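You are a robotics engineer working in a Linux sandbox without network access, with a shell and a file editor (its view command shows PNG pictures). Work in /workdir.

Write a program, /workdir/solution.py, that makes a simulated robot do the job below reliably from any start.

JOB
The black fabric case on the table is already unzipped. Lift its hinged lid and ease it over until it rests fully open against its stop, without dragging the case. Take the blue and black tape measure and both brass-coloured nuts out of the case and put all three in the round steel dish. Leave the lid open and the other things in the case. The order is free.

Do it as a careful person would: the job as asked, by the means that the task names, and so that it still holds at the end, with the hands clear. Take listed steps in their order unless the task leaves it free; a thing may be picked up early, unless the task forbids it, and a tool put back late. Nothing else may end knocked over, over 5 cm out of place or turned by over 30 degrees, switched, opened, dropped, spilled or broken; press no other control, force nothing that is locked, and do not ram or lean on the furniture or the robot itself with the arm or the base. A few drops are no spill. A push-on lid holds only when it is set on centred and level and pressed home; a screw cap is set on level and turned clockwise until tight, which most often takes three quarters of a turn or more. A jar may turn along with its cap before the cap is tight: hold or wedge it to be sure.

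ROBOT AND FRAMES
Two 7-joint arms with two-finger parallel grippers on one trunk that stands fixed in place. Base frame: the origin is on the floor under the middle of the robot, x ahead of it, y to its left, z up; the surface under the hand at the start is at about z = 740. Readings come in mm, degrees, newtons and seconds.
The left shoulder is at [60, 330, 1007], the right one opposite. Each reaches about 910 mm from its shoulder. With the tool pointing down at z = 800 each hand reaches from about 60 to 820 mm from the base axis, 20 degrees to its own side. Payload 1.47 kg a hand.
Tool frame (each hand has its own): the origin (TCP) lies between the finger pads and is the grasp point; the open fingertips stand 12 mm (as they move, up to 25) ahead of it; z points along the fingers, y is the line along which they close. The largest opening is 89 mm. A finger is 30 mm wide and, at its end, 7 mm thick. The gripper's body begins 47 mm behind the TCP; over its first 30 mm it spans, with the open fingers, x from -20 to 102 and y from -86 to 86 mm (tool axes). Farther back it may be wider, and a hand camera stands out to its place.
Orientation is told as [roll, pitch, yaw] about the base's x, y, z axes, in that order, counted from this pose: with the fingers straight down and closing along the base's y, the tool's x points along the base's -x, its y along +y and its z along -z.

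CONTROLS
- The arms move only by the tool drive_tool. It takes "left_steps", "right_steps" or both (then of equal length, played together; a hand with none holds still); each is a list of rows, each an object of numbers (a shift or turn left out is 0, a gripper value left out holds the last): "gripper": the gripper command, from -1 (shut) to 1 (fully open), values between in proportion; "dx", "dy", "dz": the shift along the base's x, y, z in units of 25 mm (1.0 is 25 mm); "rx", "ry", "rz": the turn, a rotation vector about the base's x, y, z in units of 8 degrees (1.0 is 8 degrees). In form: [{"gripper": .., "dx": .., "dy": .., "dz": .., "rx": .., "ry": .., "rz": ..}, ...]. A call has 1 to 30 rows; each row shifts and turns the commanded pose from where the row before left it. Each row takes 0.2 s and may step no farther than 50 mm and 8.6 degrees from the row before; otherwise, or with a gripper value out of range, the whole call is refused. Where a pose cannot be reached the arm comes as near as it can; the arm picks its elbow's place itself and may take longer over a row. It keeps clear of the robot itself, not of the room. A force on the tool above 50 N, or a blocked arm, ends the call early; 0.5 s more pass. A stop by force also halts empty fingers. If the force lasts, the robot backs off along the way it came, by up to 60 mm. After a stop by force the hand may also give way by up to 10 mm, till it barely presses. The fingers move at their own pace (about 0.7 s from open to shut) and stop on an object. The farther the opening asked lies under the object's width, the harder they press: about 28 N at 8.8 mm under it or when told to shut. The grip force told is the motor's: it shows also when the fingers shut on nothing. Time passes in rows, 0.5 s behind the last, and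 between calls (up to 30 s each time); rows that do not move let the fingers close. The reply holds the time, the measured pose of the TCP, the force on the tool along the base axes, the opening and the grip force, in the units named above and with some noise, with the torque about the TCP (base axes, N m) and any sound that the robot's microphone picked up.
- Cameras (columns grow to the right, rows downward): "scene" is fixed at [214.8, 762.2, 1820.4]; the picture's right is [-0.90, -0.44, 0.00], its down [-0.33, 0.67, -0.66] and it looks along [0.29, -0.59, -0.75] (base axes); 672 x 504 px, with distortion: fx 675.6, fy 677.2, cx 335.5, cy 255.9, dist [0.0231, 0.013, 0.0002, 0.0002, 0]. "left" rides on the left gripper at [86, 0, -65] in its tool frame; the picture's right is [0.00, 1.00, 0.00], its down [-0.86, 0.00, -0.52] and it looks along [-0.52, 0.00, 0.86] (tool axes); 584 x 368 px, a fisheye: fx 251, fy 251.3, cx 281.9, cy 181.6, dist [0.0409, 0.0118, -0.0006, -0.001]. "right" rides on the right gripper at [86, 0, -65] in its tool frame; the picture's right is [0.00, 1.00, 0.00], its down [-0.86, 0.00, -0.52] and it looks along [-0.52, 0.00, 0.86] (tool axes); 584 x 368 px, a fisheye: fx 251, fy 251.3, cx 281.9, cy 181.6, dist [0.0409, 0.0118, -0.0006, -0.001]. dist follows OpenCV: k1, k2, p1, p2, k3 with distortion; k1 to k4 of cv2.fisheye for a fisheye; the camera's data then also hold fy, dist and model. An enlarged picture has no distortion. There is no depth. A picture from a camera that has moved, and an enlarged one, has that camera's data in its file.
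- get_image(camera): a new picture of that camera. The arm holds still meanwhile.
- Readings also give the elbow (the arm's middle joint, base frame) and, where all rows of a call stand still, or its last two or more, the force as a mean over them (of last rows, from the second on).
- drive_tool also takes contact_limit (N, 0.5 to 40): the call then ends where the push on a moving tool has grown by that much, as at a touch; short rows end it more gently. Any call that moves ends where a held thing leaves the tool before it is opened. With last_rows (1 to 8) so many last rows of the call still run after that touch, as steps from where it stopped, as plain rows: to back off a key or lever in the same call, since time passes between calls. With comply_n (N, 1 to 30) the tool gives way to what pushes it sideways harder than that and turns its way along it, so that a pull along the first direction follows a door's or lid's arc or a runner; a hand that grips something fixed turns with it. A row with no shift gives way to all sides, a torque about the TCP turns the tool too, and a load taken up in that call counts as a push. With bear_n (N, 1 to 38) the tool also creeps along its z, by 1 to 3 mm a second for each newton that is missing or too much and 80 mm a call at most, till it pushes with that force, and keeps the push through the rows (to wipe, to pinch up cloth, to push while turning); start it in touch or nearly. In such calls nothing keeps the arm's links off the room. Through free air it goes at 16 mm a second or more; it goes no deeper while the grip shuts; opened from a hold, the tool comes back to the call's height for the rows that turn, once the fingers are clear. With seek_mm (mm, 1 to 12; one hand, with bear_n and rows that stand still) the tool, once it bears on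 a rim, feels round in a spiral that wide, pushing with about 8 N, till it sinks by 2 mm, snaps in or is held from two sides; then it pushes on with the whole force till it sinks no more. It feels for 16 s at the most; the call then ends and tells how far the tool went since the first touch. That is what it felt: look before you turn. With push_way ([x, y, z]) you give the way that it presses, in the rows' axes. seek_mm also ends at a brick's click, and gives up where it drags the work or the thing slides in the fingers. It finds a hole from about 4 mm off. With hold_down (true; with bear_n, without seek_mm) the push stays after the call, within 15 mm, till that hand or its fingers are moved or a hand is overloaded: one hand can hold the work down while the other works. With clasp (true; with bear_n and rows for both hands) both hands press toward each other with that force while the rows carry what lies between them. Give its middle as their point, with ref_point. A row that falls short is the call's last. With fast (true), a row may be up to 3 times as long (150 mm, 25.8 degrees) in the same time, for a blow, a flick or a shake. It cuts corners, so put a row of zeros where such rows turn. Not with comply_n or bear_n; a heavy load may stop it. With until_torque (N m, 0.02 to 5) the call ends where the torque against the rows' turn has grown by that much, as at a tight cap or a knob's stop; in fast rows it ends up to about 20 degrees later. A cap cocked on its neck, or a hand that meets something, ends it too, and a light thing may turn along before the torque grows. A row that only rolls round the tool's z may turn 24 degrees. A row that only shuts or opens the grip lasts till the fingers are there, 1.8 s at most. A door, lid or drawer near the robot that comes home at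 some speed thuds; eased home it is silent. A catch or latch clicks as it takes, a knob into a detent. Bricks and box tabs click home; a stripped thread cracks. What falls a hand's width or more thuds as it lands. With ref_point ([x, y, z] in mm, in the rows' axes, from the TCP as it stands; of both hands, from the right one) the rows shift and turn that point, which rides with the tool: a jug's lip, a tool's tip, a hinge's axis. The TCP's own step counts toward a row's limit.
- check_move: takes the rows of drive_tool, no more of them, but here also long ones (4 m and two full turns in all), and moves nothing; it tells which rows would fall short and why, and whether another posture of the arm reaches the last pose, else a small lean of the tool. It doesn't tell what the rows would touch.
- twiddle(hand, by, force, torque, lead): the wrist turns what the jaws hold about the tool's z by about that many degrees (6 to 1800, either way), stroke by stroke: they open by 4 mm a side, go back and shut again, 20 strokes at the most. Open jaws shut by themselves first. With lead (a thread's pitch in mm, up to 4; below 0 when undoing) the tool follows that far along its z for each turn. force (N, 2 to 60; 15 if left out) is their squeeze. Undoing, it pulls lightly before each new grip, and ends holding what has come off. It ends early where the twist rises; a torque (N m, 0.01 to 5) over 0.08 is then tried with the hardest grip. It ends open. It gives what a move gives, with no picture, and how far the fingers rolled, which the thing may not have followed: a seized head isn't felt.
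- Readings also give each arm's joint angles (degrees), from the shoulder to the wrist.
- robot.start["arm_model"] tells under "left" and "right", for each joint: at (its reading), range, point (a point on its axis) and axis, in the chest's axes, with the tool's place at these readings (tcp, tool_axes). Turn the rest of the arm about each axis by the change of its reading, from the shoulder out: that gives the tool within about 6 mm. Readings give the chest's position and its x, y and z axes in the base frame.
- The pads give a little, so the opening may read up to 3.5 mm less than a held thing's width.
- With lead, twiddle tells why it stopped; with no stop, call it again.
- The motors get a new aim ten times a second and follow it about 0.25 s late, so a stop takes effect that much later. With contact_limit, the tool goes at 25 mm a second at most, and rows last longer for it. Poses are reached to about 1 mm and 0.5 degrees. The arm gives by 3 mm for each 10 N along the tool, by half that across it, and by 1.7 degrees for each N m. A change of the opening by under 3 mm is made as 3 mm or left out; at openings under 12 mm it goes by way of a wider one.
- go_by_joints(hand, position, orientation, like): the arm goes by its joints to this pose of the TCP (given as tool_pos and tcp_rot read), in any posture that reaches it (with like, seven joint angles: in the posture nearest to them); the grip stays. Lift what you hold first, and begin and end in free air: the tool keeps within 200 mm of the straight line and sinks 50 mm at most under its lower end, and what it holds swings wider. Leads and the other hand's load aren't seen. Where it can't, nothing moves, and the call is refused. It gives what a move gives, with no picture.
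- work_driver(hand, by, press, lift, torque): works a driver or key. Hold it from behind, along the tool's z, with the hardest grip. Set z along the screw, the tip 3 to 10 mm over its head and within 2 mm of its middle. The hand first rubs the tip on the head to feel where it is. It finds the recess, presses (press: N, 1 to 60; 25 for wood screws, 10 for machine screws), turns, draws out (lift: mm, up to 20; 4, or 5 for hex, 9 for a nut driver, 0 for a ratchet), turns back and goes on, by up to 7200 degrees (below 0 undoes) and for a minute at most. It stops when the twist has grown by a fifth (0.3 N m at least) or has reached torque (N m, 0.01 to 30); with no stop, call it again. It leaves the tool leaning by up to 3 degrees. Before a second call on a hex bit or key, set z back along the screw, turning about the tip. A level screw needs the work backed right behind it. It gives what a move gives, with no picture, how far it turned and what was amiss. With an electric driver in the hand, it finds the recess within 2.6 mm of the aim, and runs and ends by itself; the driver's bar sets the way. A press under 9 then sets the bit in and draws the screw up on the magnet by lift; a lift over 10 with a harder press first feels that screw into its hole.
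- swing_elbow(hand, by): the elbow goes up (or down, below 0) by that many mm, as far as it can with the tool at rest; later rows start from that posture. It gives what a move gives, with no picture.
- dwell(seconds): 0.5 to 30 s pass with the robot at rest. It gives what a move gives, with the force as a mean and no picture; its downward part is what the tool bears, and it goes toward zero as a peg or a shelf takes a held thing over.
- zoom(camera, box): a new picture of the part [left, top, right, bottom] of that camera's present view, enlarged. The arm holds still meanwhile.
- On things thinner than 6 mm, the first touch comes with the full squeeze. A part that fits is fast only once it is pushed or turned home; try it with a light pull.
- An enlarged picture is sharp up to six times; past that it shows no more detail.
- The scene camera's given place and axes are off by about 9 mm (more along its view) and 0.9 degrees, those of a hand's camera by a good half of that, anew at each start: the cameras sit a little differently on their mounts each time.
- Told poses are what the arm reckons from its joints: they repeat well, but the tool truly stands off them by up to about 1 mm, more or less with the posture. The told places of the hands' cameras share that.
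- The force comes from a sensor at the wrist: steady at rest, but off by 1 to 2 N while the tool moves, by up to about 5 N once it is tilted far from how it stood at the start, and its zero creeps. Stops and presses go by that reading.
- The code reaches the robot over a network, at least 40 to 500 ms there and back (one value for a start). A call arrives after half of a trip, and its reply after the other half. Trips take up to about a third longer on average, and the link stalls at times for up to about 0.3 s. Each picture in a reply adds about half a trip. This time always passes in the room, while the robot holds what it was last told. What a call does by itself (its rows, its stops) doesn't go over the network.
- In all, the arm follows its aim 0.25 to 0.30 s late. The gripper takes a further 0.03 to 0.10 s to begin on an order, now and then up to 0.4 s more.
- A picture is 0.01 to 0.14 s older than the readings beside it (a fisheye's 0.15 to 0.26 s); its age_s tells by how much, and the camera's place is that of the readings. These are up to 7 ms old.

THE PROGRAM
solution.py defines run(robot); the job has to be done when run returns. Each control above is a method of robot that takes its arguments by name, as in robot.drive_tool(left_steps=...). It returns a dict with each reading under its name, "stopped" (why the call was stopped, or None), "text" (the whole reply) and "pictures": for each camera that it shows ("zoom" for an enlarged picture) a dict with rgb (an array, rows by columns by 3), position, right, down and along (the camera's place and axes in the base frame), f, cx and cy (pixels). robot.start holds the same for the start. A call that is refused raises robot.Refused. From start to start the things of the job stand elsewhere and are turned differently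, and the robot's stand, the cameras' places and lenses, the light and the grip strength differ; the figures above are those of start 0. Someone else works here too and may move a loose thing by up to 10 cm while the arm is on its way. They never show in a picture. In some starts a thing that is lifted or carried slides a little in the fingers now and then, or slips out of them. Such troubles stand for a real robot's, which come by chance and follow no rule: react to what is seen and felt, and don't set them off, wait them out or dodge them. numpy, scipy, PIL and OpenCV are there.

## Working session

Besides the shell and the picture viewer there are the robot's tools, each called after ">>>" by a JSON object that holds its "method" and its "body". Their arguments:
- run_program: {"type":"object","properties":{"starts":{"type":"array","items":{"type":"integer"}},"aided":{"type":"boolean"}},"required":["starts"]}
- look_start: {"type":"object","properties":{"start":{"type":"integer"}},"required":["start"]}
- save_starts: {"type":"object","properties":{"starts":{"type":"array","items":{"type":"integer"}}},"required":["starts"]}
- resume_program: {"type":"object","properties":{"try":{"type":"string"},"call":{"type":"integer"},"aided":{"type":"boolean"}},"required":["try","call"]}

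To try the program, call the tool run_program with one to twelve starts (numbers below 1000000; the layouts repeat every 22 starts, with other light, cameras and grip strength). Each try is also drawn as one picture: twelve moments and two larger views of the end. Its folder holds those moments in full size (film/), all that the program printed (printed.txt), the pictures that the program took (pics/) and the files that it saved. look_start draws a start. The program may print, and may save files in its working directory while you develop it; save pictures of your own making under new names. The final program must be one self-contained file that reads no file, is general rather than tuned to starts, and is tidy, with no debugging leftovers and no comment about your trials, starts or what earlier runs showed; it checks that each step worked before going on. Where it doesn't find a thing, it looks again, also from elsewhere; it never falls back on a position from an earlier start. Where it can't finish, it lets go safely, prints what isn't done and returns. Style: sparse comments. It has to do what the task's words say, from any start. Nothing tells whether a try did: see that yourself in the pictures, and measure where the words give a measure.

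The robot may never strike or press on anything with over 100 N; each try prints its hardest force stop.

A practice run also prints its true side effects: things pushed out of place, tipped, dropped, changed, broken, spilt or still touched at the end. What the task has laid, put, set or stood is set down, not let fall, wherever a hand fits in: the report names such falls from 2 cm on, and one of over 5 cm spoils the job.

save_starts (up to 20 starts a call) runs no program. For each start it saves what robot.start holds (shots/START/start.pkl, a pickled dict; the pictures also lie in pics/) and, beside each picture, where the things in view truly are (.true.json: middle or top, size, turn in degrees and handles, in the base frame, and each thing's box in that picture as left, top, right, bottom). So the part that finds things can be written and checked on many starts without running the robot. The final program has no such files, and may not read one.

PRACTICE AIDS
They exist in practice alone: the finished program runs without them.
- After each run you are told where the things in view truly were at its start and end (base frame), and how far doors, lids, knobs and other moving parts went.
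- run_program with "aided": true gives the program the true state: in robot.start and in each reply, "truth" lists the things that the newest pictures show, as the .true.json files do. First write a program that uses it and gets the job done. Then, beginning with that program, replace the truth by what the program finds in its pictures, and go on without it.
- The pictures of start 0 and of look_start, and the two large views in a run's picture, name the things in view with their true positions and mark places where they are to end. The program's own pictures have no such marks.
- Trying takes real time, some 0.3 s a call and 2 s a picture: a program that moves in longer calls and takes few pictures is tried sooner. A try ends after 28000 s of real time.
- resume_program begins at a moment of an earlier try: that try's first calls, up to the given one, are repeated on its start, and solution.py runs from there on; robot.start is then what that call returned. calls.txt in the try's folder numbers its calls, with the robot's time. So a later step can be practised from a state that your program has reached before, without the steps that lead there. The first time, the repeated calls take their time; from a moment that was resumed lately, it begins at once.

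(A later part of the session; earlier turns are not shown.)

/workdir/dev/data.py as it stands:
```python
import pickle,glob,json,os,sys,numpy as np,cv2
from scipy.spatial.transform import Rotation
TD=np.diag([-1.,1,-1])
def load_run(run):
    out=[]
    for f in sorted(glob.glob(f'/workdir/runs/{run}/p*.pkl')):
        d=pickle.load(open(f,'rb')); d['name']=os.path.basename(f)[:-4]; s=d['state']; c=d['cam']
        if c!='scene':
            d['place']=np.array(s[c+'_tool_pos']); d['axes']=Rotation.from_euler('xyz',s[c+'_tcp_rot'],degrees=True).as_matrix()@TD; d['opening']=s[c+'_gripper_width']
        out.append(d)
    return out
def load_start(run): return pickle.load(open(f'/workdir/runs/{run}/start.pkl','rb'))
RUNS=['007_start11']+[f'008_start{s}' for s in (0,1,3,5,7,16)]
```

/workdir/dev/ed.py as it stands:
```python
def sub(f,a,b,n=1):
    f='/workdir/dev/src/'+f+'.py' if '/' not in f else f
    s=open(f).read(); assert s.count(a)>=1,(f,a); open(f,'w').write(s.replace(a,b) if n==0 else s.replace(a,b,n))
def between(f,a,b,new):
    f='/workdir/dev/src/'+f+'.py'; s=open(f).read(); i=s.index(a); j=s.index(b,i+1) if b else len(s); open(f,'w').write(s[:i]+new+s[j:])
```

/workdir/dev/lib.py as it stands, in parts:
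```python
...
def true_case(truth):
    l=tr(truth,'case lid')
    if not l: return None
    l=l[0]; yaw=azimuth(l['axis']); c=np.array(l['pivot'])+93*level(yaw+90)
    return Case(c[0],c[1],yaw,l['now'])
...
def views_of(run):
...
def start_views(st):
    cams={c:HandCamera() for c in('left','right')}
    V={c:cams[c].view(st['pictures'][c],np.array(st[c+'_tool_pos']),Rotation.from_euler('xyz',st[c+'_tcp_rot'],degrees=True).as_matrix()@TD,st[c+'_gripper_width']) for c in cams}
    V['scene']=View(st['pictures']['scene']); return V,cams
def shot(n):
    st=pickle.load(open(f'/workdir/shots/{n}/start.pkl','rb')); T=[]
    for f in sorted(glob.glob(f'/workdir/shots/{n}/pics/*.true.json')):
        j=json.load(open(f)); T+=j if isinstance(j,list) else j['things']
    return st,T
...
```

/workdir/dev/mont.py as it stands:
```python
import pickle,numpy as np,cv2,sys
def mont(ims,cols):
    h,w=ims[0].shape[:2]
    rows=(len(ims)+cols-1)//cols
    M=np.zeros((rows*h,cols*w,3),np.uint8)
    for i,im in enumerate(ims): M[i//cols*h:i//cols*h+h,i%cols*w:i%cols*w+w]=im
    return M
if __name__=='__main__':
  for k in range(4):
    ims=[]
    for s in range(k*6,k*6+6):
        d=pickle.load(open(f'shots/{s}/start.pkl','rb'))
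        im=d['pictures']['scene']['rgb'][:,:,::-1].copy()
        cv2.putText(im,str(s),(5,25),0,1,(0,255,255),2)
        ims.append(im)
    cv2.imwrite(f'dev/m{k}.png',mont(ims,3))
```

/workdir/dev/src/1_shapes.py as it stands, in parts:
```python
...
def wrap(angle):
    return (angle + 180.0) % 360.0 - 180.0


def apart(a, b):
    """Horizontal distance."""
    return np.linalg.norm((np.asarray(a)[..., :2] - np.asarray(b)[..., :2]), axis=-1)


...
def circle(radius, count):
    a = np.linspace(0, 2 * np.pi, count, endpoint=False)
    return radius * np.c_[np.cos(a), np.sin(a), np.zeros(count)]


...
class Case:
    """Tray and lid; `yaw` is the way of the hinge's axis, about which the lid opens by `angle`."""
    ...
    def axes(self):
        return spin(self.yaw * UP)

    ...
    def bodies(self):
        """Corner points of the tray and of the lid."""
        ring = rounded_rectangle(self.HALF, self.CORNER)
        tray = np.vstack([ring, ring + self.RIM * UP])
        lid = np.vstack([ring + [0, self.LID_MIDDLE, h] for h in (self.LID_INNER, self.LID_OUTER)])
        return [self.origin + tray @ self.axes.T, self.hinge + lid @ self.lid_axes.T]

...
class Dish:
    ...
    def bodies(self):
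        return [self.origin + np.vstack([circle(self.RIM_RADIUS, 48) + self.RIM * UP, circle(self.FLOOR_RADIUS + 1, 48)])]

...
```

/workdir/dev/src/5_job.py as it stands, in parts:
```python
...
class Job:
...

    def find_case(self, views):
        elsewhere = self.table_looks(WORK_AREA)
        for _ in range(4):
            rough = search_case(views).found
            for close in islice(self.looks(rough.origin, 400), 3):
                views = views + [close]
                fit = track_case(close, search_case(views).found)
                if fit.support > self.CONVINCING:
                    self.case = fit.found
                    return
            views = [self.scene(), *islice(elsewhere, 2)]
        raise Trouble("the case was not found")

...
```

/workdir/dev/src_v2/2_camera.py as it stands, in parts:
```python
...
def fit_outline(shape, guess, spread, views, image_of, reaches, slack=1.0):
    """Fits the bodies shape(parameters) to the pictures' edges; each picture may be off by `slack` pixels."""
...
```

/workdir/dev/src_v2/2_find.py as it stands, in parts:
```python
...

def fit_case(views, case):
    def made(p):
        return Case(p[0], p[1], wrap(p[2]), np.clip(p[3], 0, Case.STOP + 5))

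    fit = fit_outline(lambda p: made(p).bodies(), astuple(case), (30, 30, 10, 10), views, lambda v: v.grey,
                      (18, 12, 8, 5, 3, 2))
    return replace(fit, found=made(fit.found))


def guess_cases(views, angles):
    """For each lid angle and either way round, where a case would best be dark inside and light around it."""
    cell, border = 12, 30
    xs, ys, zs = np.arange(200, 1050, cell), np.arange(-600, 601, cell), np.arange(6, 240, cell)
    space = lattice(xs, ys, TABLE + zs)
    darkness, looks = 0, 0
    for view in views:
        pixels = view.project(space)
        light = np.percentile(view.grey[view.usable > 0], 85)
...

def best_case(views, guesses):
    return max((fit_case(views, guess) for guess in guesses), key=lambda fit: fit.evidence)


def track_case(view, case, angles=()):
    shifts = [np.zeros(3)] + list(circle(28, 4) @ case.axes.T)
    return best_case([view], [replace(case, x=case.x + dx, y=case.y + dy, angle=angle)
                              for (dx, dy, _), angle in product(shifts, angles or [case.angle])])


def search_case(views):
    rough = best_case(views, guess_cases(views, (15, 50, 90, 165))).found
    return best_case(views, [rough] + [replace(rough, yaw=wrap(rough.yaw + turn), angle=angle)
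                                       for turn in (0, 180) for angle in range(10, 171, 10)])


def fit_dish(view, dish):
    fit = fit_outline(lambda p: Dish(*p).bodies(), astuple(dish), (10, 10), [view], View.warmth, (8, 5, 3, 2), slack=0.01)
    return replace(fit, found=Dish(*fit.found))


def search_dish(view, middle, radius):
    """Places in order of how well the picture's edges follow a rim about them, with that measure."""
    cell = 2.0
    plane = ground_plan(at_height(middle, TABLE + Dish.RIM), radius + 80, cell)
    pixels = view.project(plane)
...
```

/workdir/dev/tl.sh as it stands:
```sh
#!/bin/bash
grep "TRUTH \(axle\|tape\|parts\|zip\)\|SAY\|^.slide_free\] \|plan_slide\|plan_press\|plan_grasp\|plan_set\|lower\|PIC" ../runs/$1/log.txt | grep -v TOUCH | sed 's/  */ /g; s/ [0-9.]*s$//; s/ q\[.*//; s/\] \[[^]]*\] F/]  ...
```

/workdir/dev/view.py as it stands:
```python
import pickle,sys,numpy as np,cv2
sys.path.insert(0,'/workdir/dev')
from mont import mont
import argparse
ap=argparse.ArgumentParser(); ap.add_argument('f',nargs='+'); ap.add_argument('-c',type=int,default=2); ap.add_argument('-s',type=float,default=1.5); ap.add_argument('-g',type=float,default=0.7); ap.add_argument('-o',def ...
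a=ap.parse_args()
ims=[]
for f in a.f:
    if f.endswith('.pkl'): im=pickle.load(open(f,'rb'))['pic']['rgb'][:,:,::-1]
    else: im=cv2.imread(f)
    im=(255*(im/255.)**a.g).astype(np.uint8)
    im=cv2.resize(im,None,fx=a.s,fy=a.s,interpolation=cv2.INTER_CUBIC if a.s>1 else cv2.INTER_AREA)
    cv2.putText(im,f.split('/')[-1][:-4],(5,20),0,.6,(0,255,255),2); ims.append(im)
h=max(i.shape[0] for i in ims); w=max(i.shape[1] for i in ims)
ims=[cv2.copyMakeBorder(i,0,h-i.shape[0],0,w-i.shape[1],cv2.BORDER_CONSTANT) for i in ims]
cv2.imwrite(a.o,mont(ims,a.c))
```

View /workdir/dev/v.png

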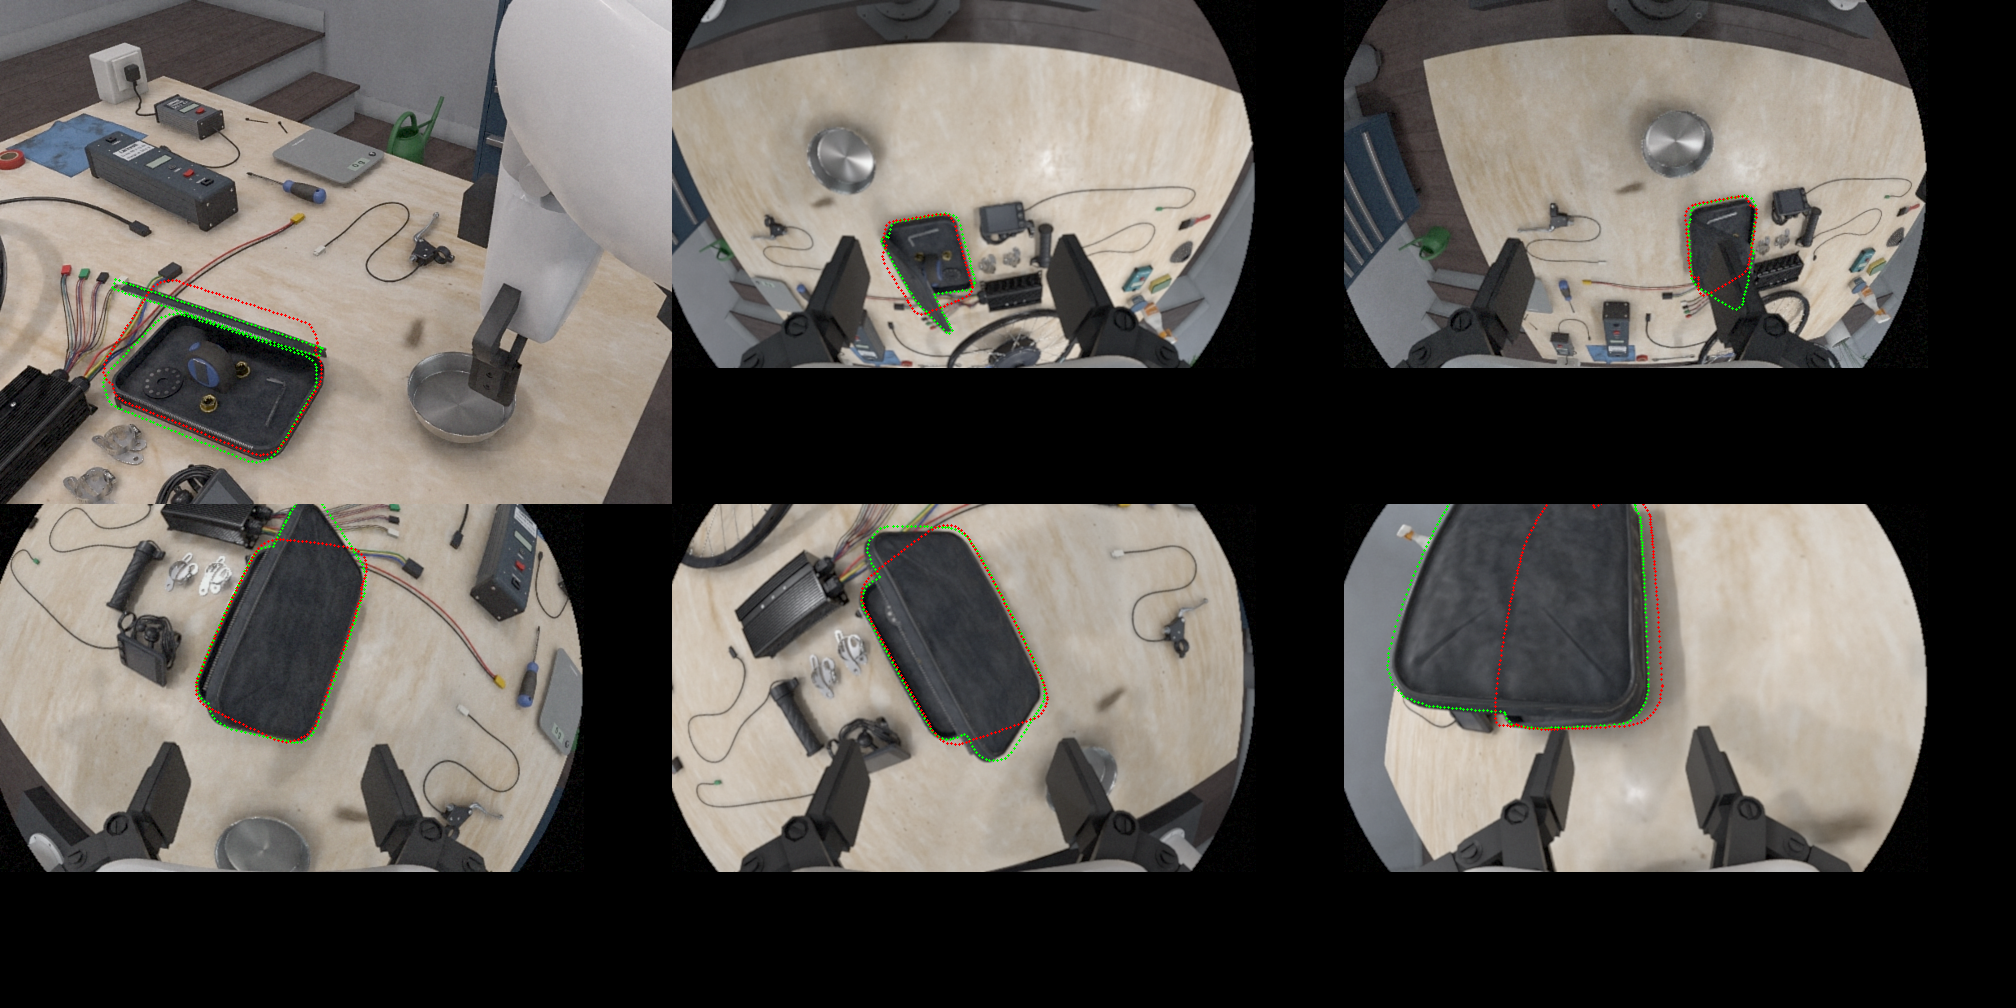

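```bash
cd /workdir/dev; nproc; cat > t_case3.py <<'P'
from lib import *
import sys,time,multiprocessing as mp
cv2.setNumThreads(1)
def one(run):
    try:
        st=load_start(run); V,cams=start_views(st); P=views_of(run)
    except Exception as e: return None
    close=[p for p in P if p['tag'].endswith('find_case')]
    if not close: return None
    true=true_case(close[0]['truth']) or true_case(st.get('truth',[]))
    if not true: return None
    out=[]
    for views in ([V['scene'],V['left'],V['right']],[V['scene'],V['left'],V['right'],close[0]['view']],[V['scene'],close[0]['view']]):
        G=guess_cases(views,(15,50,90,165))+[replace(true,yaw=wrap(true.yaw+t),angle=a) for t in (0,180) for a in (10,30,50,70)]
        F=[fit_case(views,g) for g in G]
        good=[apart(f.found.origin,true.origin)<25 and abs(wrap(f.found.yaw-true.yaw))<6 and abs(f.found.angle-true.angle)<8 for f in F]
        for E in ([f.evidence for f in F],[sum(refit(v,f.found).evidence for v in views) for f in F]):
            out+=[max([e for e,g in zip(E,good) if g],default=-999)-max(e for e,g in zip(E,good) if not g)]
    return run,np.round(out)
def refit(view,case):
    return fit_outline(lambda p: Case(*p).bodies(), astuple(case), (5,5,1,1), [view], lambda v: v.grey,(12,8,5,3,2),slack=3)
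runs=[os.path.basename(r) for r in sorted(glob.glob('/workdir/runs/0[12]*')) if os.path.exists(r+'/start.pkl')]
seen={}; [seen.__setitem__(r.split('_')[1],r) for r in runs]
with mp.Pool() as p: R=[r for r in p.map(one,list(seen.values())) if r]
A=np.array([r[1] for r in R]); print(len(R)); print(np.percentile(A,[0,5,25,50],axis=0).round())
for r in R:
    if r[1].min()<40: print(*r)
P
time OMP_NUM_THREADS=1 python3 t_case3.py
```

```text
2
51
[[-1099. -1260.  -106.    65. -1083. -1120.]
 [-1034. -1206.    44.   156.  -135.    46.]
 [   18.   102.    94.   204.   -30.   110.]
 [   92.   140.   151.   237.    61.   156.]]
011_start10 [ 43. 210.  92. 296. -37. 175.]
010_start12 [-36. 140.  54. 270.  87. 175.]
010_start13 [ 28.  89. 115. 214.  70. 142.]
010_start14 [-1099. -1258.    62.   149.   -22.    63.]
010_start2 [ 89. 166. 170. 296. -92. 194.]
010_start6 [ -93.  168. -106.  218. -164.   19.]
010_start8 [-33.  30.  81. 177. -48. 184.]
010_start9 [ 80. 191. 114. 255.  -2. 170.]
017_start18 [-30. 135.  35. 229. -30. 160.]
017_start20 [102. 172.  63. 202. -98.  86.]
011_start21 [-1030. -1198.   158.   242.  -106.   149.]
017_start3 [ -8.  91. 103. 237.  58. 156.]
016_start41 [-1061. -1214.   124.   290.     6.   195.]
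016_start44 [-1005. -1193.   120.   210.   -71.    30.]
016_start47 [ 52.  67. 115. 160.  37.  94.]
016_start49 [168. 158. 188. 208.  28.  89.]
017_start11 [-68. 180.  96. 260. -32. 161.]
018_start56 [  2. 120. 111. 282. -31. 191.]
019_start63 [113. 192.  84. 256.  -3. 140.]
020_start66 [116. 105.  89. 167. -44.  85.]
020_start68 [ 24. 140. -25. 217. -60. 111.]
020_start71 [   11.     6.   188.    65. -1083. -1120.]
020_start72 [-1039. -1260.    64.   350.  -174.   215.]
real	4m4.768s
user	7m10.423s
sys	0m3.603s
```

```bash
cd /workdir/dev; python3 - <<'P'
from ed import *
between('2_find','def fit_case(views, case):','def guess_cases','''def fit_case(views, case, spread=(30, 30, 10, 10), slack=1.0):
    def made(p):
        return Case(p[0], p[1], wrap(p[2]), np.clip(p[3], 0, Case.STOP + 5))

    fit = fit_outline(lambda p: made(p).bodies(), astuple(case), spread, views, lambda v: v.grey,
                      (18, 12, 8, 5, 3, 2), slack)
    return replace(fit, found=made(fit.found))


''')
between('2_find','def best_case(views, guesses):','def fit_dish','''def track_case(view, case, angles=()):
    """The best fit near the case's last place; with `angles`, for these lid angles and either way round."""
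    shifts = [np.zeros(3)] + list(circle(28, 4) @ case.axes.T)
    stances = list(product((0, 180), angles)) or [(0, case.angle)]
    guesses = [Case(case.x + dx, case.y + dy, wrap(case.yaw + turn), angle)
               for (dx, dy, _), (turn, angle) in product(shifts, stances)]
    return max((fit_case([view], guess) for guess in guesses), key=lambda fit: fit.evidence)


def search_case(views):
    """The case that fits the views best, judged one view at a time since the cameras do not quite agree."""
    def best(guesses):
        cases = [fit_case(views, guess).found for guess in guesses]
        return max(cases, key=lambda case: sum(fit_case([view], case, (5, 5, 1, 1), 3.0).evidence for view in views))

    rough = best(guess_cases(views, (15, 50, 90, 165)))
    return best([rough] + [replace(rough, yaw=wrap(rough.yaw + turn), angle=angle)
                           for turn, angle in product((0, 180), range(10, 171, 20))])


''')
sub('5_job','rough = search_case(views).found','rough = search_case(views)')
sub('5_job','track_case(close, search_case(views).found)','track_case(close, search_case(views))')
P
grep -n "SAY\|TRUTH \(tape\|parts\)" ../runs/020_start64/log.txt | cut -c1-120 | head -40; n=$(grep -n "met something" ../runs/020_start64/log.txt | head -1 | cut -d: -f1); sed -n "$((n-32)),$((n+8))p" ../runs/020_start64/log.txt | sed 's/  */ /g' | cut -c1-260
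```

```text
7:    TRUTH tape measure [735.0, 90.0, 776.0] 10.0 1 [743.0, 810.0]
8:    TRUTH parts dish [282.0, 72.0, 761.0] 45.0 0 [740.0, 782.0]
64:SAY FAULT tape 0.45
68:SAY the tape slipped out of the fingers
72:    TRUTH tape measure [399.0, 18.0, 774.0] -164.0 103 [731.0, 817.0]
85:SAY the nut is not where it was
107:SAY FAULT nut 0.74
111:SAY the nut slipped out of the fingers
155:SAY FAULT nut 0.47
159:SAY the nut slipped out of the fingers
254:SAY the right hand met something on its way
259:    TRUTH tape measure [381.0, 42.0, 774.0] 163.0 103 [731.0, 817.0]
260:    TRUTH parts dish [268.0, 80.0, 761.0] 51.0 0 [740.0, 782.0]
406:SAY the tape is not where it was
438:SAY the tape is not where it was
470:SAY the tape is not where it was
502:SAY the tape is not where it was
551:SAY the right hand did not get to its place
559:SAY the right hand did not get to its place
587:    TRUTH tape measure [279.0, 21.0, 774.0] -126.0 103 [731.0, 816.0]
588:    TRUTH parts dish [213.0, 86.0, 761.0] 38.0 0 [740.0, 782.0]
849:SAY the dish was not found
1146:SAY the left hand did not get to its place
1199:SAY the dish was not found
1288:SAY the hand does not reach into the dish
1410:SAY no hand can grasp the tape
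1497:SAY the hand does not reach into the dish
1719:SAY the dish was not found
1721:SAY Not done: 1 x tape not in the dish; 2 x nut not in the dish
[find_elsewhere] t279.9 right [744.9, 54.2, 879.1] [-0.4, 39.7, -151.0] F[-0.4, -0.4, -0.2] w88.8 q[76.2, 21.9, -32.9]
[find_elsewhere] t283.2 right [421.6, -127.7, 911.6] [0.2, 20.5, -150.5] F[-0.2, -0.1, -0.1] w88.8 q[150.4, 32.1, -29.3]
 PIC 48 right find_elsewhere
 nuts_in [[nut[548.0, 55.3, 745.5], True], [nut[470.4, -82.6, 745.5], True]] 0.0s
 tape [tape[398.9, 17.6, 774.1] n110 z[-0.0, 1.0, 0.04], 0.71] 0.3s
 nuts_in [[nut[548.0, 55.3, 745.5], True], [nut[470.4, -82.6, 745.5], True]] 0.0s
 plan_grasp Grasp([470.4, -82.6, 765.5] swing[0.0, -0.0, 0.0] head31 o44 c0.7 r0.0) 0.1s
[pick_up-approach] t286.2 right [469.8, -82.1, 839.0] [0.1, -0.3, -149.1] F[-0.2, -0.1, 0.1] w43.5 q[123.7, 47.0, 17.8]
 PIC 49 right approach-aim
 nuts_in [[nut[469.1, -83.8, 745.5], True]] 0.0s
[pick_up-approach] t288.7 right [469.6, -83.7, 790.5] [0.1, -0.2, -149.1] F[-0.1, -0.1, 0.2] w43.5 q[124.6, 42.5, 24.5]
 PIC 50 right approach-aim
 nuts_in [[nut[469.2, -83.2, 745.5], True]] 0.0s
[pick_up-get_around] t291.6 right [469.2, -83.6, 768.5] [-0.4, 0.3, -148.6] F[-0.2, -0.1, 0.1] w43.5 q[124.7, 40.7, 28.0]
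[pick_up-get_around] t293.8 right [469.0, -83.9, 764.1] [-0.3, 0.3, -148.6] F[-0.1, 0.0, 0.2] w43.5 q[124.6, 40.3, 28.5] stopped in row 8 (right hand): TOUCH
 lower -1.44 0.0s
[pick_up-get_around] t294.8 right [469.0, -83.8, 766.5] [-0.4, 0.3, -148.6] F[-0.2, -0.1, 0.0] w43.5 q[124.7, 40.5, 28.3]
[pick_up-lift] t296.4 right [469.2, -83.7, 766.6] [-0.4, 0.3, -148.6] F[-0.2, 0.0, 0.0] w21.6 q[124.7, 40.5, 28.3]
[pick_up-lift] t297.7 right [469.0, -84.0, 781.1] [-0.4, 0.3, -148.6] F[-0.2, -0.1, -0.3] w21.6 q[124.9, 42.0, 27.0]
 plan_set_down [[300.4, 102.0, 780.1], ..] 0.4s
 plan_carry [[387.8, 5.8, 836.6], [348.6, 48.9, 820.2], [300.4, 102.0, 820.2]] 0.0s
[set_down-carry] t300.4 right [469.4, -83.7, 837.4] [-0.3, 0.2, -148.6] F[-0.3, 0.0, -0.2] w21.6 q[123.9, 48.0, 21.1]
[set_down-carry] t302.4 right [387.7, 7.0, 838.3] [-0.5, 0.4, -118.9] F[0.2, -1.4, 3.9] w21.6 q[125.2, 50.0, 10.2]
[set_down-carry] t303.9 right [358.1, 48.7, 837.6] [1.0, 0.5, -119.5] F[6.2, -15.0, 41.2] w19.2 q[122.6, 51.1, 18.6]
[set_down-carry] t304.7 right [357.9, 51.0, 840.0] [1.1, 0.5, -119.4] F[-1.6, -0.2, 6.6] w19.2 q[122.2, 51.7, 19.0] stops so far: 1, the hardest at 81 N stopped in row 1 (right hand): the force on the tool passed its limit at 81 N (the readings are from after 
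[put_back] t305.9 right [358.0, 49.2, 897.6] [1.2, 0.5, -119.5] F[0.1, -0.2, -0.4] w19.2 q[119.8, 57.9, 14.0] stops so far: 1, the hardest at 81 N
[put_back] t309.2 right [468.6, -83.5, 796.0] [-0.6, 0.5, -148.4] F[-0.5, -0.2, -0.1] w19.2 q[124.7, 44.4, 26.9] stops so far: 1, the hardest at 81 N
[put_back] t311.2 right [469.7, -83.0, 769.1] [-0.4, 0.2, -148.7] F[-0.3, -0.2, -0.1] w19.2 q[124.1, 42.5, 29.9] stops so far: 1, the hardest at 81 N
[put_back] t313.3 right [470.2, -83.2, 765.7] [-0.4, 0.2, -148.8] F[0.1, -0.2, 0.3] w19.2 q[124.0, 42.2, 30.2] stops so far: 1, the hardest at 81 N stopped in row 8 (right hand): TOUCH
 lower -0.90 0.0s
[put_back] t314.7 right [470.2, -83.3, 765.7] [-0.4, 0.2, -148.7] F[-0.1, -0.1, 0.2] w29.7 q[124.0, 42.2, 30.2] stops so far: 1, the hardest at 81 N
[put_back] t316.8 right [469.8, -83.7, 850.7] [-0.4, 0.1, -148.8] F[-0.1, -0.4, 0.0] w29.7 q[123.1, 50.8, 22.2] stops so far: 1, the hardest at 81 N
SAY the right hand met something on its way
[find_in_case-look_at] t317.6 right [469.5, -83.4, 880.3] [-0.4, 0.3, -148.8] F[0.0, -0.5, 0.0] w29.7 q[121.8, 54.1, 19.9] stops so far: 1, the hardest at 81 N
[find_in_case-look_at] t320.8 right [330.8, -469.9, 1059.5] [0.0, -0.4, 152.7] F[-0.3, 0.3, 0.1] w88.8 q[129.1, 97.7, 39.3] stops so far: 1, the hardest at 81 N
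[find_in_case-look_at] t325.2 left [662.7, 110.1, 919.3] [0.0, 19.8, 159.9] F[0.2, 0.3, 0.1] w88.8 q[101.9, 36.2, 7.8] stops so far: 1, the hardest at 81 N
 PIC 51 left find_in_case-look_at
 TRUTH tape measure [381.0, 42.0, 774.0] 163.0 103 [731.0, 817.0]
 TRUTH parts dish [268.0, 80.0, 761.0] 51.0 0 [740.0, 782.0]
 track_case Fit([717.8, 90.1, 12.1, 169.5] s0.75) 0.2s
 nuts_in [[nut[550.0, 54.5, 745.5], False], [nut[469.2, -87.4, 745.5], True]] 0.0s
```

```bash
cd /workdir/dev; sed -n '66,84p;372,408p' ../runs/020_start64/log.txt | sed 's/  */ /g; s/ stops so far.*N//; s/ [0-9.]*s$//; s/ q\[.*//' | cut -c1-150; echo ...; sed -n '503,590p' ../runs/020_start64/log.txt | grep -v "track_case\|nuts_in \[\]" | sed 's/  */ /g; s/ stops so far.*81 N//; s/ [0-9.]*s$//' | cut -c1-210
```

```text
[set_down] t106.6 left [517.0, 79.2, 857.3] [28.9, 8.4, -169.2] F[0.0, 0.3, 0.3] w88.3
[set_down] t108.5 left [517.8, 78.9, 857.1] [29.0, 8.1, -169.2] F[0.0, 0.2, 0.5] w0.0
SAY the tape slipped out of the fingers
[find_in_case-look_at] t113.0 left [517.5, 79.6, 879.5] [29.0, 8.1, -169.2] F[-0.1, 0.0, 0.2] w0.0
[find_in_case-look_at] t114.6 left [662.1, 109.7, 919.2] [0.1, 19.7, 160.0] F[0.1, -0.1, 0.9] w88.8
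 PIC 11 left find_in_case-look_at
 TRUTH tape measure [399.0, 18.0, 774.0] -164.0 103 [731.0, 817.0]
 track_case Fit([717.7, 90.2, 12.0, 169.5] s0.72)
 nuts_in [[nut[922.0, 180.5, 745.5], False], [nut[711.1, 50.4, 748.5], True], [nut[705.1, 124.6, 748.5], True]]
 nuts_in [[nut[922.0, 180.5, 745.5], False], [nut[711.1, 50.4, 748.5], True], [nut[705.1, 124.6, 748.5], True]]
 plan_grasp Grasp([711.7, 50.2, 769.6] swing[-2.0, -4.0, 0.0] head-23 o44 c2.2 r0.0)
[pick_up-approach] t117.4 left [712.1, 49.9, 845.0] [-0.3, 4.4, 156.5] F[0.1, 0.1, 0.6] w44.3
 PIC 12 left approach-aim
 nuts_in [[nut[712.6, 50.5, 748.5], True], [nut[708.8, 123.8, 748.5], False]]
[pick_up-approach] t120.0 left [712.9, 50.5, 794.6] [-0.1, 3.8, 157.0] F[0.1, 0.2, 0.3] w44.3
 PIC 13 left approach-aim
 TRUTH axle nut [663.0, 94.0, 748.0] -67.0 0 [743.0, 754.0]
 nuts_in [[nut[709.7, 126.0, 748.5], False], [nut[664.6, 92.5, 748.5], True]]
[pick_up] t122.5 left [712.7, 50.7, 843.8] [-0.1, 3.8, 157.0] F[0.0, 0.2, -0.5] w44.3
[take_stock] t469.1 right [251.9, 49.9, 880.6] [-0.1, 0.0, -116.9] F[-0.1, -0.4, -0.2] w32.1
[take_stock] t470.4 right [237.8, 23.7, 919.3] [0.1, 20.3, -116.5] F[-0.3, 0.0, 0.2] w88.3
 PIC 82 right take_stock
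 TRUTH axle nut [252.0, 49.0, 759.0] 154.0 180 [754.0, 765.0]
 search_dish [[[266.4, 78.8], 0.83], [[392.4, 88.8], 0.19], [[264.4, 110.8], 0.19]]
 fit_dish Fit([268.8, 79.0] s0.67)
 nuts_in [[nut[550.4, 53.7, 745.5], True], [nut[252.2, 48.0, 759.0], True]]
 stock None [nut[252.2, 48.0, 759.0]]
[find_in_case-look_at] t475.0 right [329.7, -470.1, 1060.2] [0.2, -0.2, 152.7] F[-0.1, -0.1, 0.1] w88.3
[find_in_case-look_at] t479.4 left [662.4, 110.3, 920.0] [-0.2, 19.9, 159.8] F[0.4, 0.5, 0.7] w88.8
 PIC 83 left find_in_case-look_at
 track_case Fit([717.8, 90.4, 12.1, 169.7] s0.74)
 nuts_in [[nut[550.5, 55.0, 745.5], False]]
 PIC 84 scene find_elsewhere-scene
[find_elsewhere] t485.2 left [329.5, 469.2, 1059.9] [-0.1, 0.2, -152.5] F[0.5, 0.5, 0.5] w88.8
[find_elsewhere] t489.3 right [837.1, -379.5, 909.6] [-0.2, 20.2, 176.1] F[-0.2, 0.0, 0.0] w88.3
 PIC 85 right find_elsewhere
 tape [tape[924.8, -393.3, 773.8] n95 z[0.0, 1.0, 0.01], 0.59]
[find_elsewhere] t492.0 right [859.5, -292.7, 876.1] [22.4, 28.0, -173.0] F[-0.3, -0.3, -0.1] w88.3
 PIC 86 right find_elsewhere
 tape [tape[920.7, -399.3, 773.5] n173 z[0.0, 1.0, 0.0], 0.29]
[find_elsewhere] t494.1 right [859.2, -293.0, 879.8] [22.3, 28.1, -173.0] F[-0.1, -0.2, 0.0] w88.3
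[find_elsewhere] t498.2 right [348.9, -4.1, 908.5] [0.1, 19.9, -131.1] F[0.0, -0.4, 0.2] w88.3
 PIC 87 right find_elsewhere
[find_elsewhere] t500.4 right [281.3, 57.1, 884.1] [20.9, 18.7, -124.8] F[0.2, 0.0, 0.3] w88.3
 PIC 88 right find_elsewhere
 tape [tape[383.5, 38.8, 775.2] n-108 z[-0.01, 0.99, 0.1], 0.65]
 nuts_in [[nut[550.7, 54.0, 745.5], True], [nut[252.1, 48.0, 759.0], True]]
 plan_grasp Grasp([383.9, 40.0, 787.1] swing[-6.0, 2.0, 0.0] head-18 o62 c0.8 r0.0)
[pick_up-approach] t505.6 right [329.2, -470.9, 1059.9] [-0.1, 0.1, 152.5] F[-0.3, -0.2, 0.2] w88.3
[pick_up-approach] t509.4 left [383.9, 39.2, 862.1] [6.1, 0.0, 161.9] F[-0.1, 0.5, 0.5] w61.6
 PIC 89 left approach-aim
 tape [tape[360.6, 43.7, 775.2] n-103 z[-0.01, 0.99, 0.1], 0.15]
[pick_up] t511.3 left [384.0, 39.7, 862.2] [6.1, 0.0, 161.9] F[0.2, 0.4, 0.5] w61.6
SAY the tape is not where it was
[find_in_case-look_at] t512.1 left [384.4, 40.3, 879.3] [6.1, 0.0, 162.0] F[0.3, 0.4, 0.6] w61.6
[find_in_case-look_at] t514.5 left [662.4, 110.1, 920.2] [0.1, 19.7, 160.2] F[0.1, 0.3, 0.7] w88.8
...
[find_in_case-look_at] t644.0 left [383.1, 41.7, 880.0] [6.5, 0.1, 161.1] F[0.0, 0.7, 0.2] w61.6 q[134.8, 44.9, 13.2]
[find_in_case-look_at] t646.4 left [664.1, 109.7, 919.1] [0.0, 19.6, 160.0] F[-0.1, 0.3, 0.2] w88.8 q[101.2, 37.0, 10.0]
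 PIC 117 left find_in_case-look_at
 nuts_in [[nut[549.8, 54.7, 745.5], False]]
 PIC 118 scene find_elsewhere-scene
[find_elsewhere] t650.2 left [343.5, 80.3, 908.5] [0.2, 20.3, 138.8] F[0.0, 0.7, -0.2] w88.8 q[158.3, 29.4, -20.3]
 PIC 119 left find_elsewhere
[find_elsewhere] t653.2 left [404.7, 147.9, 884.9] [20.8, 18.9, 145.2] F[0.3, 0.6, 0.7] w88.8 q[150.3, 40.0, -53.1]
 PIC 120 left find_elsewhere
 tape [tape[373.2, 47.4, 776.0] n-115 z[-1.0, 0.0, 0.0], 0.47]
[find_elsewhere-table_looks] t656.1 left [348.3, 177.1, 1029.2] [0.0, 19.9, 152.1] F[0.0, 0.5, 0.9] w88.8 q[150.8, 59.1, -16.8]
 PIC 121 left find_elsewhere-table_looks
[find_elsewhere-table_looks] t659.4 left [366.0, -101.9, 1029.7] [0.2, 19.9, 125.4] F[0.3, 0.9, 0.4] w88.8 q[118.2, 46.7, -5.4]
 PIC 122 left find_elsewhere-table_looks
[find_elsewhere-table_looks] t664.1 left [643.0, 165.4, 1029.4] [0.1, 20.0, 164.3] F[0.0, 0.5, 0.2] w88.8 q[101.0, 49.2, 4.8]
 PIC 123 left find_elsewhere-table_looks
[find_elsewhere-table_looks] t669.1 left [653.8, -113.7, 1029.5] [-0.3, 20.0, 143.3] F[0.1, 0.5, 0.2] w88.8 q[50.8, 68.0, 9.7]
 PIC 124 left find_elsewhere-table_looks
[find_elsewhere-table_looks] t675.2 left [344.7, 430.8, 1028.6] [0.2, 20.0, -161.0] F[0.1, 0.7, -0.2] w88.8 q[154.5, 59.1, -1.7]
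 PIC 125 left find_elsewhere-table_looks
[find_elsewhere-table_looks] t677.4 left [330.0, 470.2, 1060.3] [0.1, 0.1, -152.2] F[0.0, 1.0, 0.3] w88.8 q[132.5, 81.8, 1.4]
[find_elsewhere-table_looks] t678.6 right [344.8, -430.2, 1030.3] [0.0, 20.1, 160.4] F[-0.3, -0.2, 0.3] w88.3 q[144.8, 131.3, 68.3]
 PIC 126 right find_elsewhere-table_looks
[find_elsewhere-table_looks] t680.8 right [329.5, -469.3, 1059.4] [0.1, 0.3, 152.7] F[0.0, 0.0, 0.1] w88.3 q[123.3, 137.9, 74.1]
[find_elsewhere-table_looks] t683.5 left [642.4, 438.2, 1028.5] [-0.5, 19.9, -169.7] F[-0.2, 1.0, 0.0] w88.8 q[104.4, 48.2, 1.0]
 PIC 127 left find_elsewhere-table_looks
[find_elsewhere-table_looks] t687.2 left [330.0, 470.5, 1059.1] [0.0, 0.2, -152.5] F[0.2, 0.7, 0.7] w88.8 q[132.8, 81.5, 0.8]
[find_elsewhere-table_looks] t689.9 right [643.1, -440.0, 1029.6] [0.2, 19.5, 169.3] F[-0.4, 0.2, 0.2] w88.3 q[97.7, 112.2, 40.6]
 PIC 128 right find_elsewhere-table_looks
[find_elsewhere] t692.8 right [833.8, -394.2, 909.6] [0.1, 20.0, 175.2] F[-0.7, -0.9, 0.6] w88.3 q[46.6, 89.1, 19.7]
 PIC 129 right find_elsewhere
 tape [tape[925.1, -394.5, 775.1] n93 z[-0.02, 1.0, 0.07], 0.59]
[find_elsewhere] t695.6 right [857.6, -305.8, 876.2] [22.5, 28.0, -173.6] F[-0.2, -0.2, 0.3] w88.3 q[53.5, 84.9, 30.6]
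 PIC 130 right find_elsewhere
 tape [tape[923.8, -383.1, 773.5] n-179 z[0.0, 1.0, 0.0], 0.31]
[find_elsewhere] t697.7 right [857.2, -305.2, 880.7] [22.5, 28.0, -173.6] F[-0.3, -0.1, 0.1] w88.3 q[53.6, 85.2, 30.5]
[find_elsewhere] t700.8 right [669.0, 58.6, 918.4] [0.1, 19.9, -147.2] F[-0.3, 0.7, -0.4] w88.3 q[72.3, 93.7, 29.4]
 PIC 131 right find_elsewhere
[find_elsewhere] t705.8 right [825.4, -343.0, 909.6] [-0.2, 19.9, 178.6] F[-0.2, -0.3, 0.1] w88.3 q[53.6, 90.3, 22.7]
 PIC 132 right find_elsewhere
 tape [tape[923.8, -390.0, 776.5] n95 z[-0.04, 0.99, -0.13], 0.55]
[find_elsewhere] t709.4 right [843.5, -257.0, 875.4] [22.4, 28.1, -169.9] F[-0.3, -0.3, 0.1] w88.3 q[60.1, 86.3, 32.7]
 PIC 133 right find_elsewhere
 tape [tape[921.6, -401.2, 773.5] n178 z[0.0, 1.0, 0.0], 0.31]
[find_elsewhere] t711.4 right [843.4, -256.6, 879.8] [22.3, 28.1, -169.9] F[-0.2, -0.1, -0.1] w88.3 q[60.0, 86.6, 32.5]
[find_elsewhere] t714.4 right [678.9, 31.2, 890.9] [21.7, 20.9, -148.6] F[-0.4, -0.1, 0.1] w88.3 q[74.9, 91.9, 41.8]
[find_elsewhere] t715.2 right [678.5, 31.7, 890.6] [21.7, 20.8, -148.6] F[-0.2, 0.0, 0.0] w88.3 q[74.9, 92.0, 41.9]
SAY the right hand did not get to its place
[find_elsewhere] t717.0 right [720.3, -21.9, 892.2] [-21.1, 18.7, -154.2] F[-0.6, 0.2, 0.6] w88.3 q[65.3, 80.0, 17.3]
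 PIC 134 right find_elsewhere
[find_elsewhere] t719.7 right [588.8, 8.9, 873.8] [0.1, 39.6, -147.3] F[-0.3, -0.1, 0.2] w88.3 q[118.3, 70.7, 51.0]
 PIC 135 right find_elsewhere
[find_elsewhere] t721.5 right [588.8, 8.9, 880.3] [0.0, 39.5, -147.3] F[-0.4, -0.2, 0.1] w88.3 q[118.1, 71.0, 50.9]
[find_elsewhere] t723.3 right [709.1, 84.7, 903.8] [-0.1, 27.4, -147.7] F[-0.6, -0.1, 0.1] w88.3 q[65.2, 70.7, 30.4]
[find_elsewhere] t724.1 right [709.0, 84.5, 903.4] [-0.2, 27.5, -147.7] F[-0.2, 0.0, 0.2] w88.3 q[65.3, 70.7, 30.4]
SAY the right hand did not get to its place
 PIC 136 scene find_elsewhere-scene
 nuts_in [[nut[551.2, 44.7, 745.5], True], [nut[247.7, 34.2, 759.0], True]]
[find_elsewhere] t727.0 right [505.3, 9.2, 909.6] [0.0, 19.9, -142.7] F[-0.2, -0.1, 0.2] w88.3 q[116.4, 78.6, 47.4]
 PIC 137 right find_elsewhere
 nuts_in [[nut[549.4, 54.8, 745.5], True]]
 nuts_in [[nut[549.4, 54.8, 745.5], True]]
 plan_grasp Grasp([549.4, 54.8, 765.5] swing[0.0, -0.0, 0.0] head16 o44 c4.0 r0.0)
[pick_up-approach] t732.4 right [328.3, -469.5, 1060.4] [0.0, 0.1, 152.9] F[-0.2, -0.1, 0.2] w88.3 q[125.6, 122.9, 62.5]
[pick_up-approach] t736.4 left [548.6, 54.3, 841.4] [0.0, -0.1, -164.2] F[-0.1, 0.6, 0.5] w44.0 q[104.1, 52.0, 57.3]
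 PIC 138 left approach-aim
 nuts_in [[nut[548.8, 54.2, 745.5], True]]
[pick_up-approach] t738.9 left [549.1, 54.7, 790.6] [0.0, -0.2, -164.7] F[0.3, 0.1, 0.1] w44.0 q[105.3, 46.1, 58.8]
 PIC 139 left approach-aim
 nuts_in [[nut[548.8, 54.5, 745.5], True]]
[pick_up-get_around] t741.7 left [548.4, 54.1, 768.5] [-0.1, 0.3, -164.2] F[-0.4, 0.8, 0.1] w44.0 q[105.8, 43.3, 60.6]
[pick_up-get_around] t743.8 left [548.4, 54.4, 763.6] [-0.1, 0.2, -164.1] F[0.0, 0.9, 1.1] w44.0 q[105.8, 42.7, 60.8] stopped in row 8 (left hand): TOUCH
 lower -1.94
[pick_up-get_around] t744.8 left [548.3, 54.8, 765.8] [-0.1, 0.3, -164.2] F[0.0, 0.5, 0.4] w44.0 q[105.9, 42.9, 60.7]
[pick_up-lift] t746.4 left [548.3, 54.8, 765.7] [-0.1, 0.3, -164.2] F[0.0, 0.6, 0.2] w21.6 q[105.9, 42.9, 60.7]
[pick_up-lift] t747.6 left [548.3, 53.8, 781.5] [-0.1, 0.3, -164.1] F[0.0, 0.6, -0.2] w21.6 q[105.7, 44.7, 60.0]
 plan_set_down [[298.4, 61.2, 779.2], ..]
 plan_carry [[428.4, 57.4, 835.7], [338.8, 60.0, 819.3], [298.4, 61.2, 819.3]]
[set_down-carry] t750.3 left [548.2, 54.3, 835.6] [-0.2, 0.2, -164.1] F[-0.1, 0.5, -0.2] w21.6 q[104.5, 51.0, 57.5]
[set_down-carry] t752.5 left [428.7, 57.9, 835.6] [0.4, 0.2, 144.8] F[0.1, 0.5, 0.2] w21.6 q[129.6, 42.0, 10.2]
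[set_down-carry] t754.1 left [338.3, 59.8, 818.7] [-0.2, 0.4, 144.6] F[0.1, 0.4, 0.1] w21.6 q[145.4, 34.8, 8.4]
[set_down-carry] t755.1 left [299.1, 61.3, 819.7] [-0.1, 0.3, 144.7] F[-0.1, 1.1, 0.1] w21.6 q[150.7, 35.0, 4.8]
 PIC 140 left set_down
 TRUTH tape measure [279.0, 21.0, 774.0] -126.0 103 [731.0, 816.0]
 TRUTH parts dish [213.0, 86.0, 761.0] 38.0 0 [740.0, 782.0]
 TRUTH axle nut [193.0, 59.0, 759.0] 140.0 180 [754.0, 765.0]
 TRUTH axle nut [300.0, 60.0, 800.0] 124.0 180 [794.0, 805.0]
```

```bash
cd /workdir/dev; sed -n '409,440p' ../runs/020_start64/log.txt | grep "PIC\|tape \[\|SAY\|plan_grasp" | sed 's/  */ /g; s/ stops so far.*81 N//; s/ [0-9.]*s$//' | cut -c1-210; echo; for r in ../runs/0*; do if [ -f $r/printed.txt ] && ! grep -q FAULT $r/printed.txt; then echo -n "$(grep -c 'tape slipped' $r/printed.txt)$(grep -c 'nut slipped' $r/printed.txt) "; fi; done; echo; R=../runs/020_start64; python3 view.py $R/p48_* $R/p87_* $R/p88_* $R/p89_* -c 2 -s 1.4
```

```text
 PIC 90 left find_in_case-look_at
 PIC 91 scene find_elsewhere-scene
 PIC 92 right find_elsewhere
 tape [tape[924.2, -393.4, 773.6] n94 z[-0.0, 1.0, 0.0], 0.58]
 PIC 93 right find_elsewhere
 tape [tape[923.8, -386.8, 773.5] n-180 z[0.0, 1.0, 0.0], 0.28]
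 PIC 94 right find_elsewhere
 PIC 95 right find_elsewhere
 tape [tape[384.0, 38.1, 775.8] n-109 z[-0.02, 0.99, 0.12], 0.69]
 PIC 96 right from_two_sides
 PIC 97 right from_two_sides
 tape [tape[384.6, 38.1, 775.3] n-108 z[-0.0, 0.99, 0.12], 0.68]
 plan_grasp Grasp([385.1, 39.4, 787.2] swing[-7.0, 2.0, 0.0] head-18 o62 c8.8 r0.0)
 PIC 98 left approach-aim
 tape [tape[359.2, 43.7, 775.3] n-103 z[-0.0, 0.99, 0.12], 0.12]
SAY the tape is not where it was

00 00 00 00 00 00 00 00 00 00 00 00 01 00 00 00 00 00 00 01 00 00 00 00 00 00 00 00 00 01 00 00 00 00 00 00 00 00 00 00 00 00 01 00 00 00 00 00 
```

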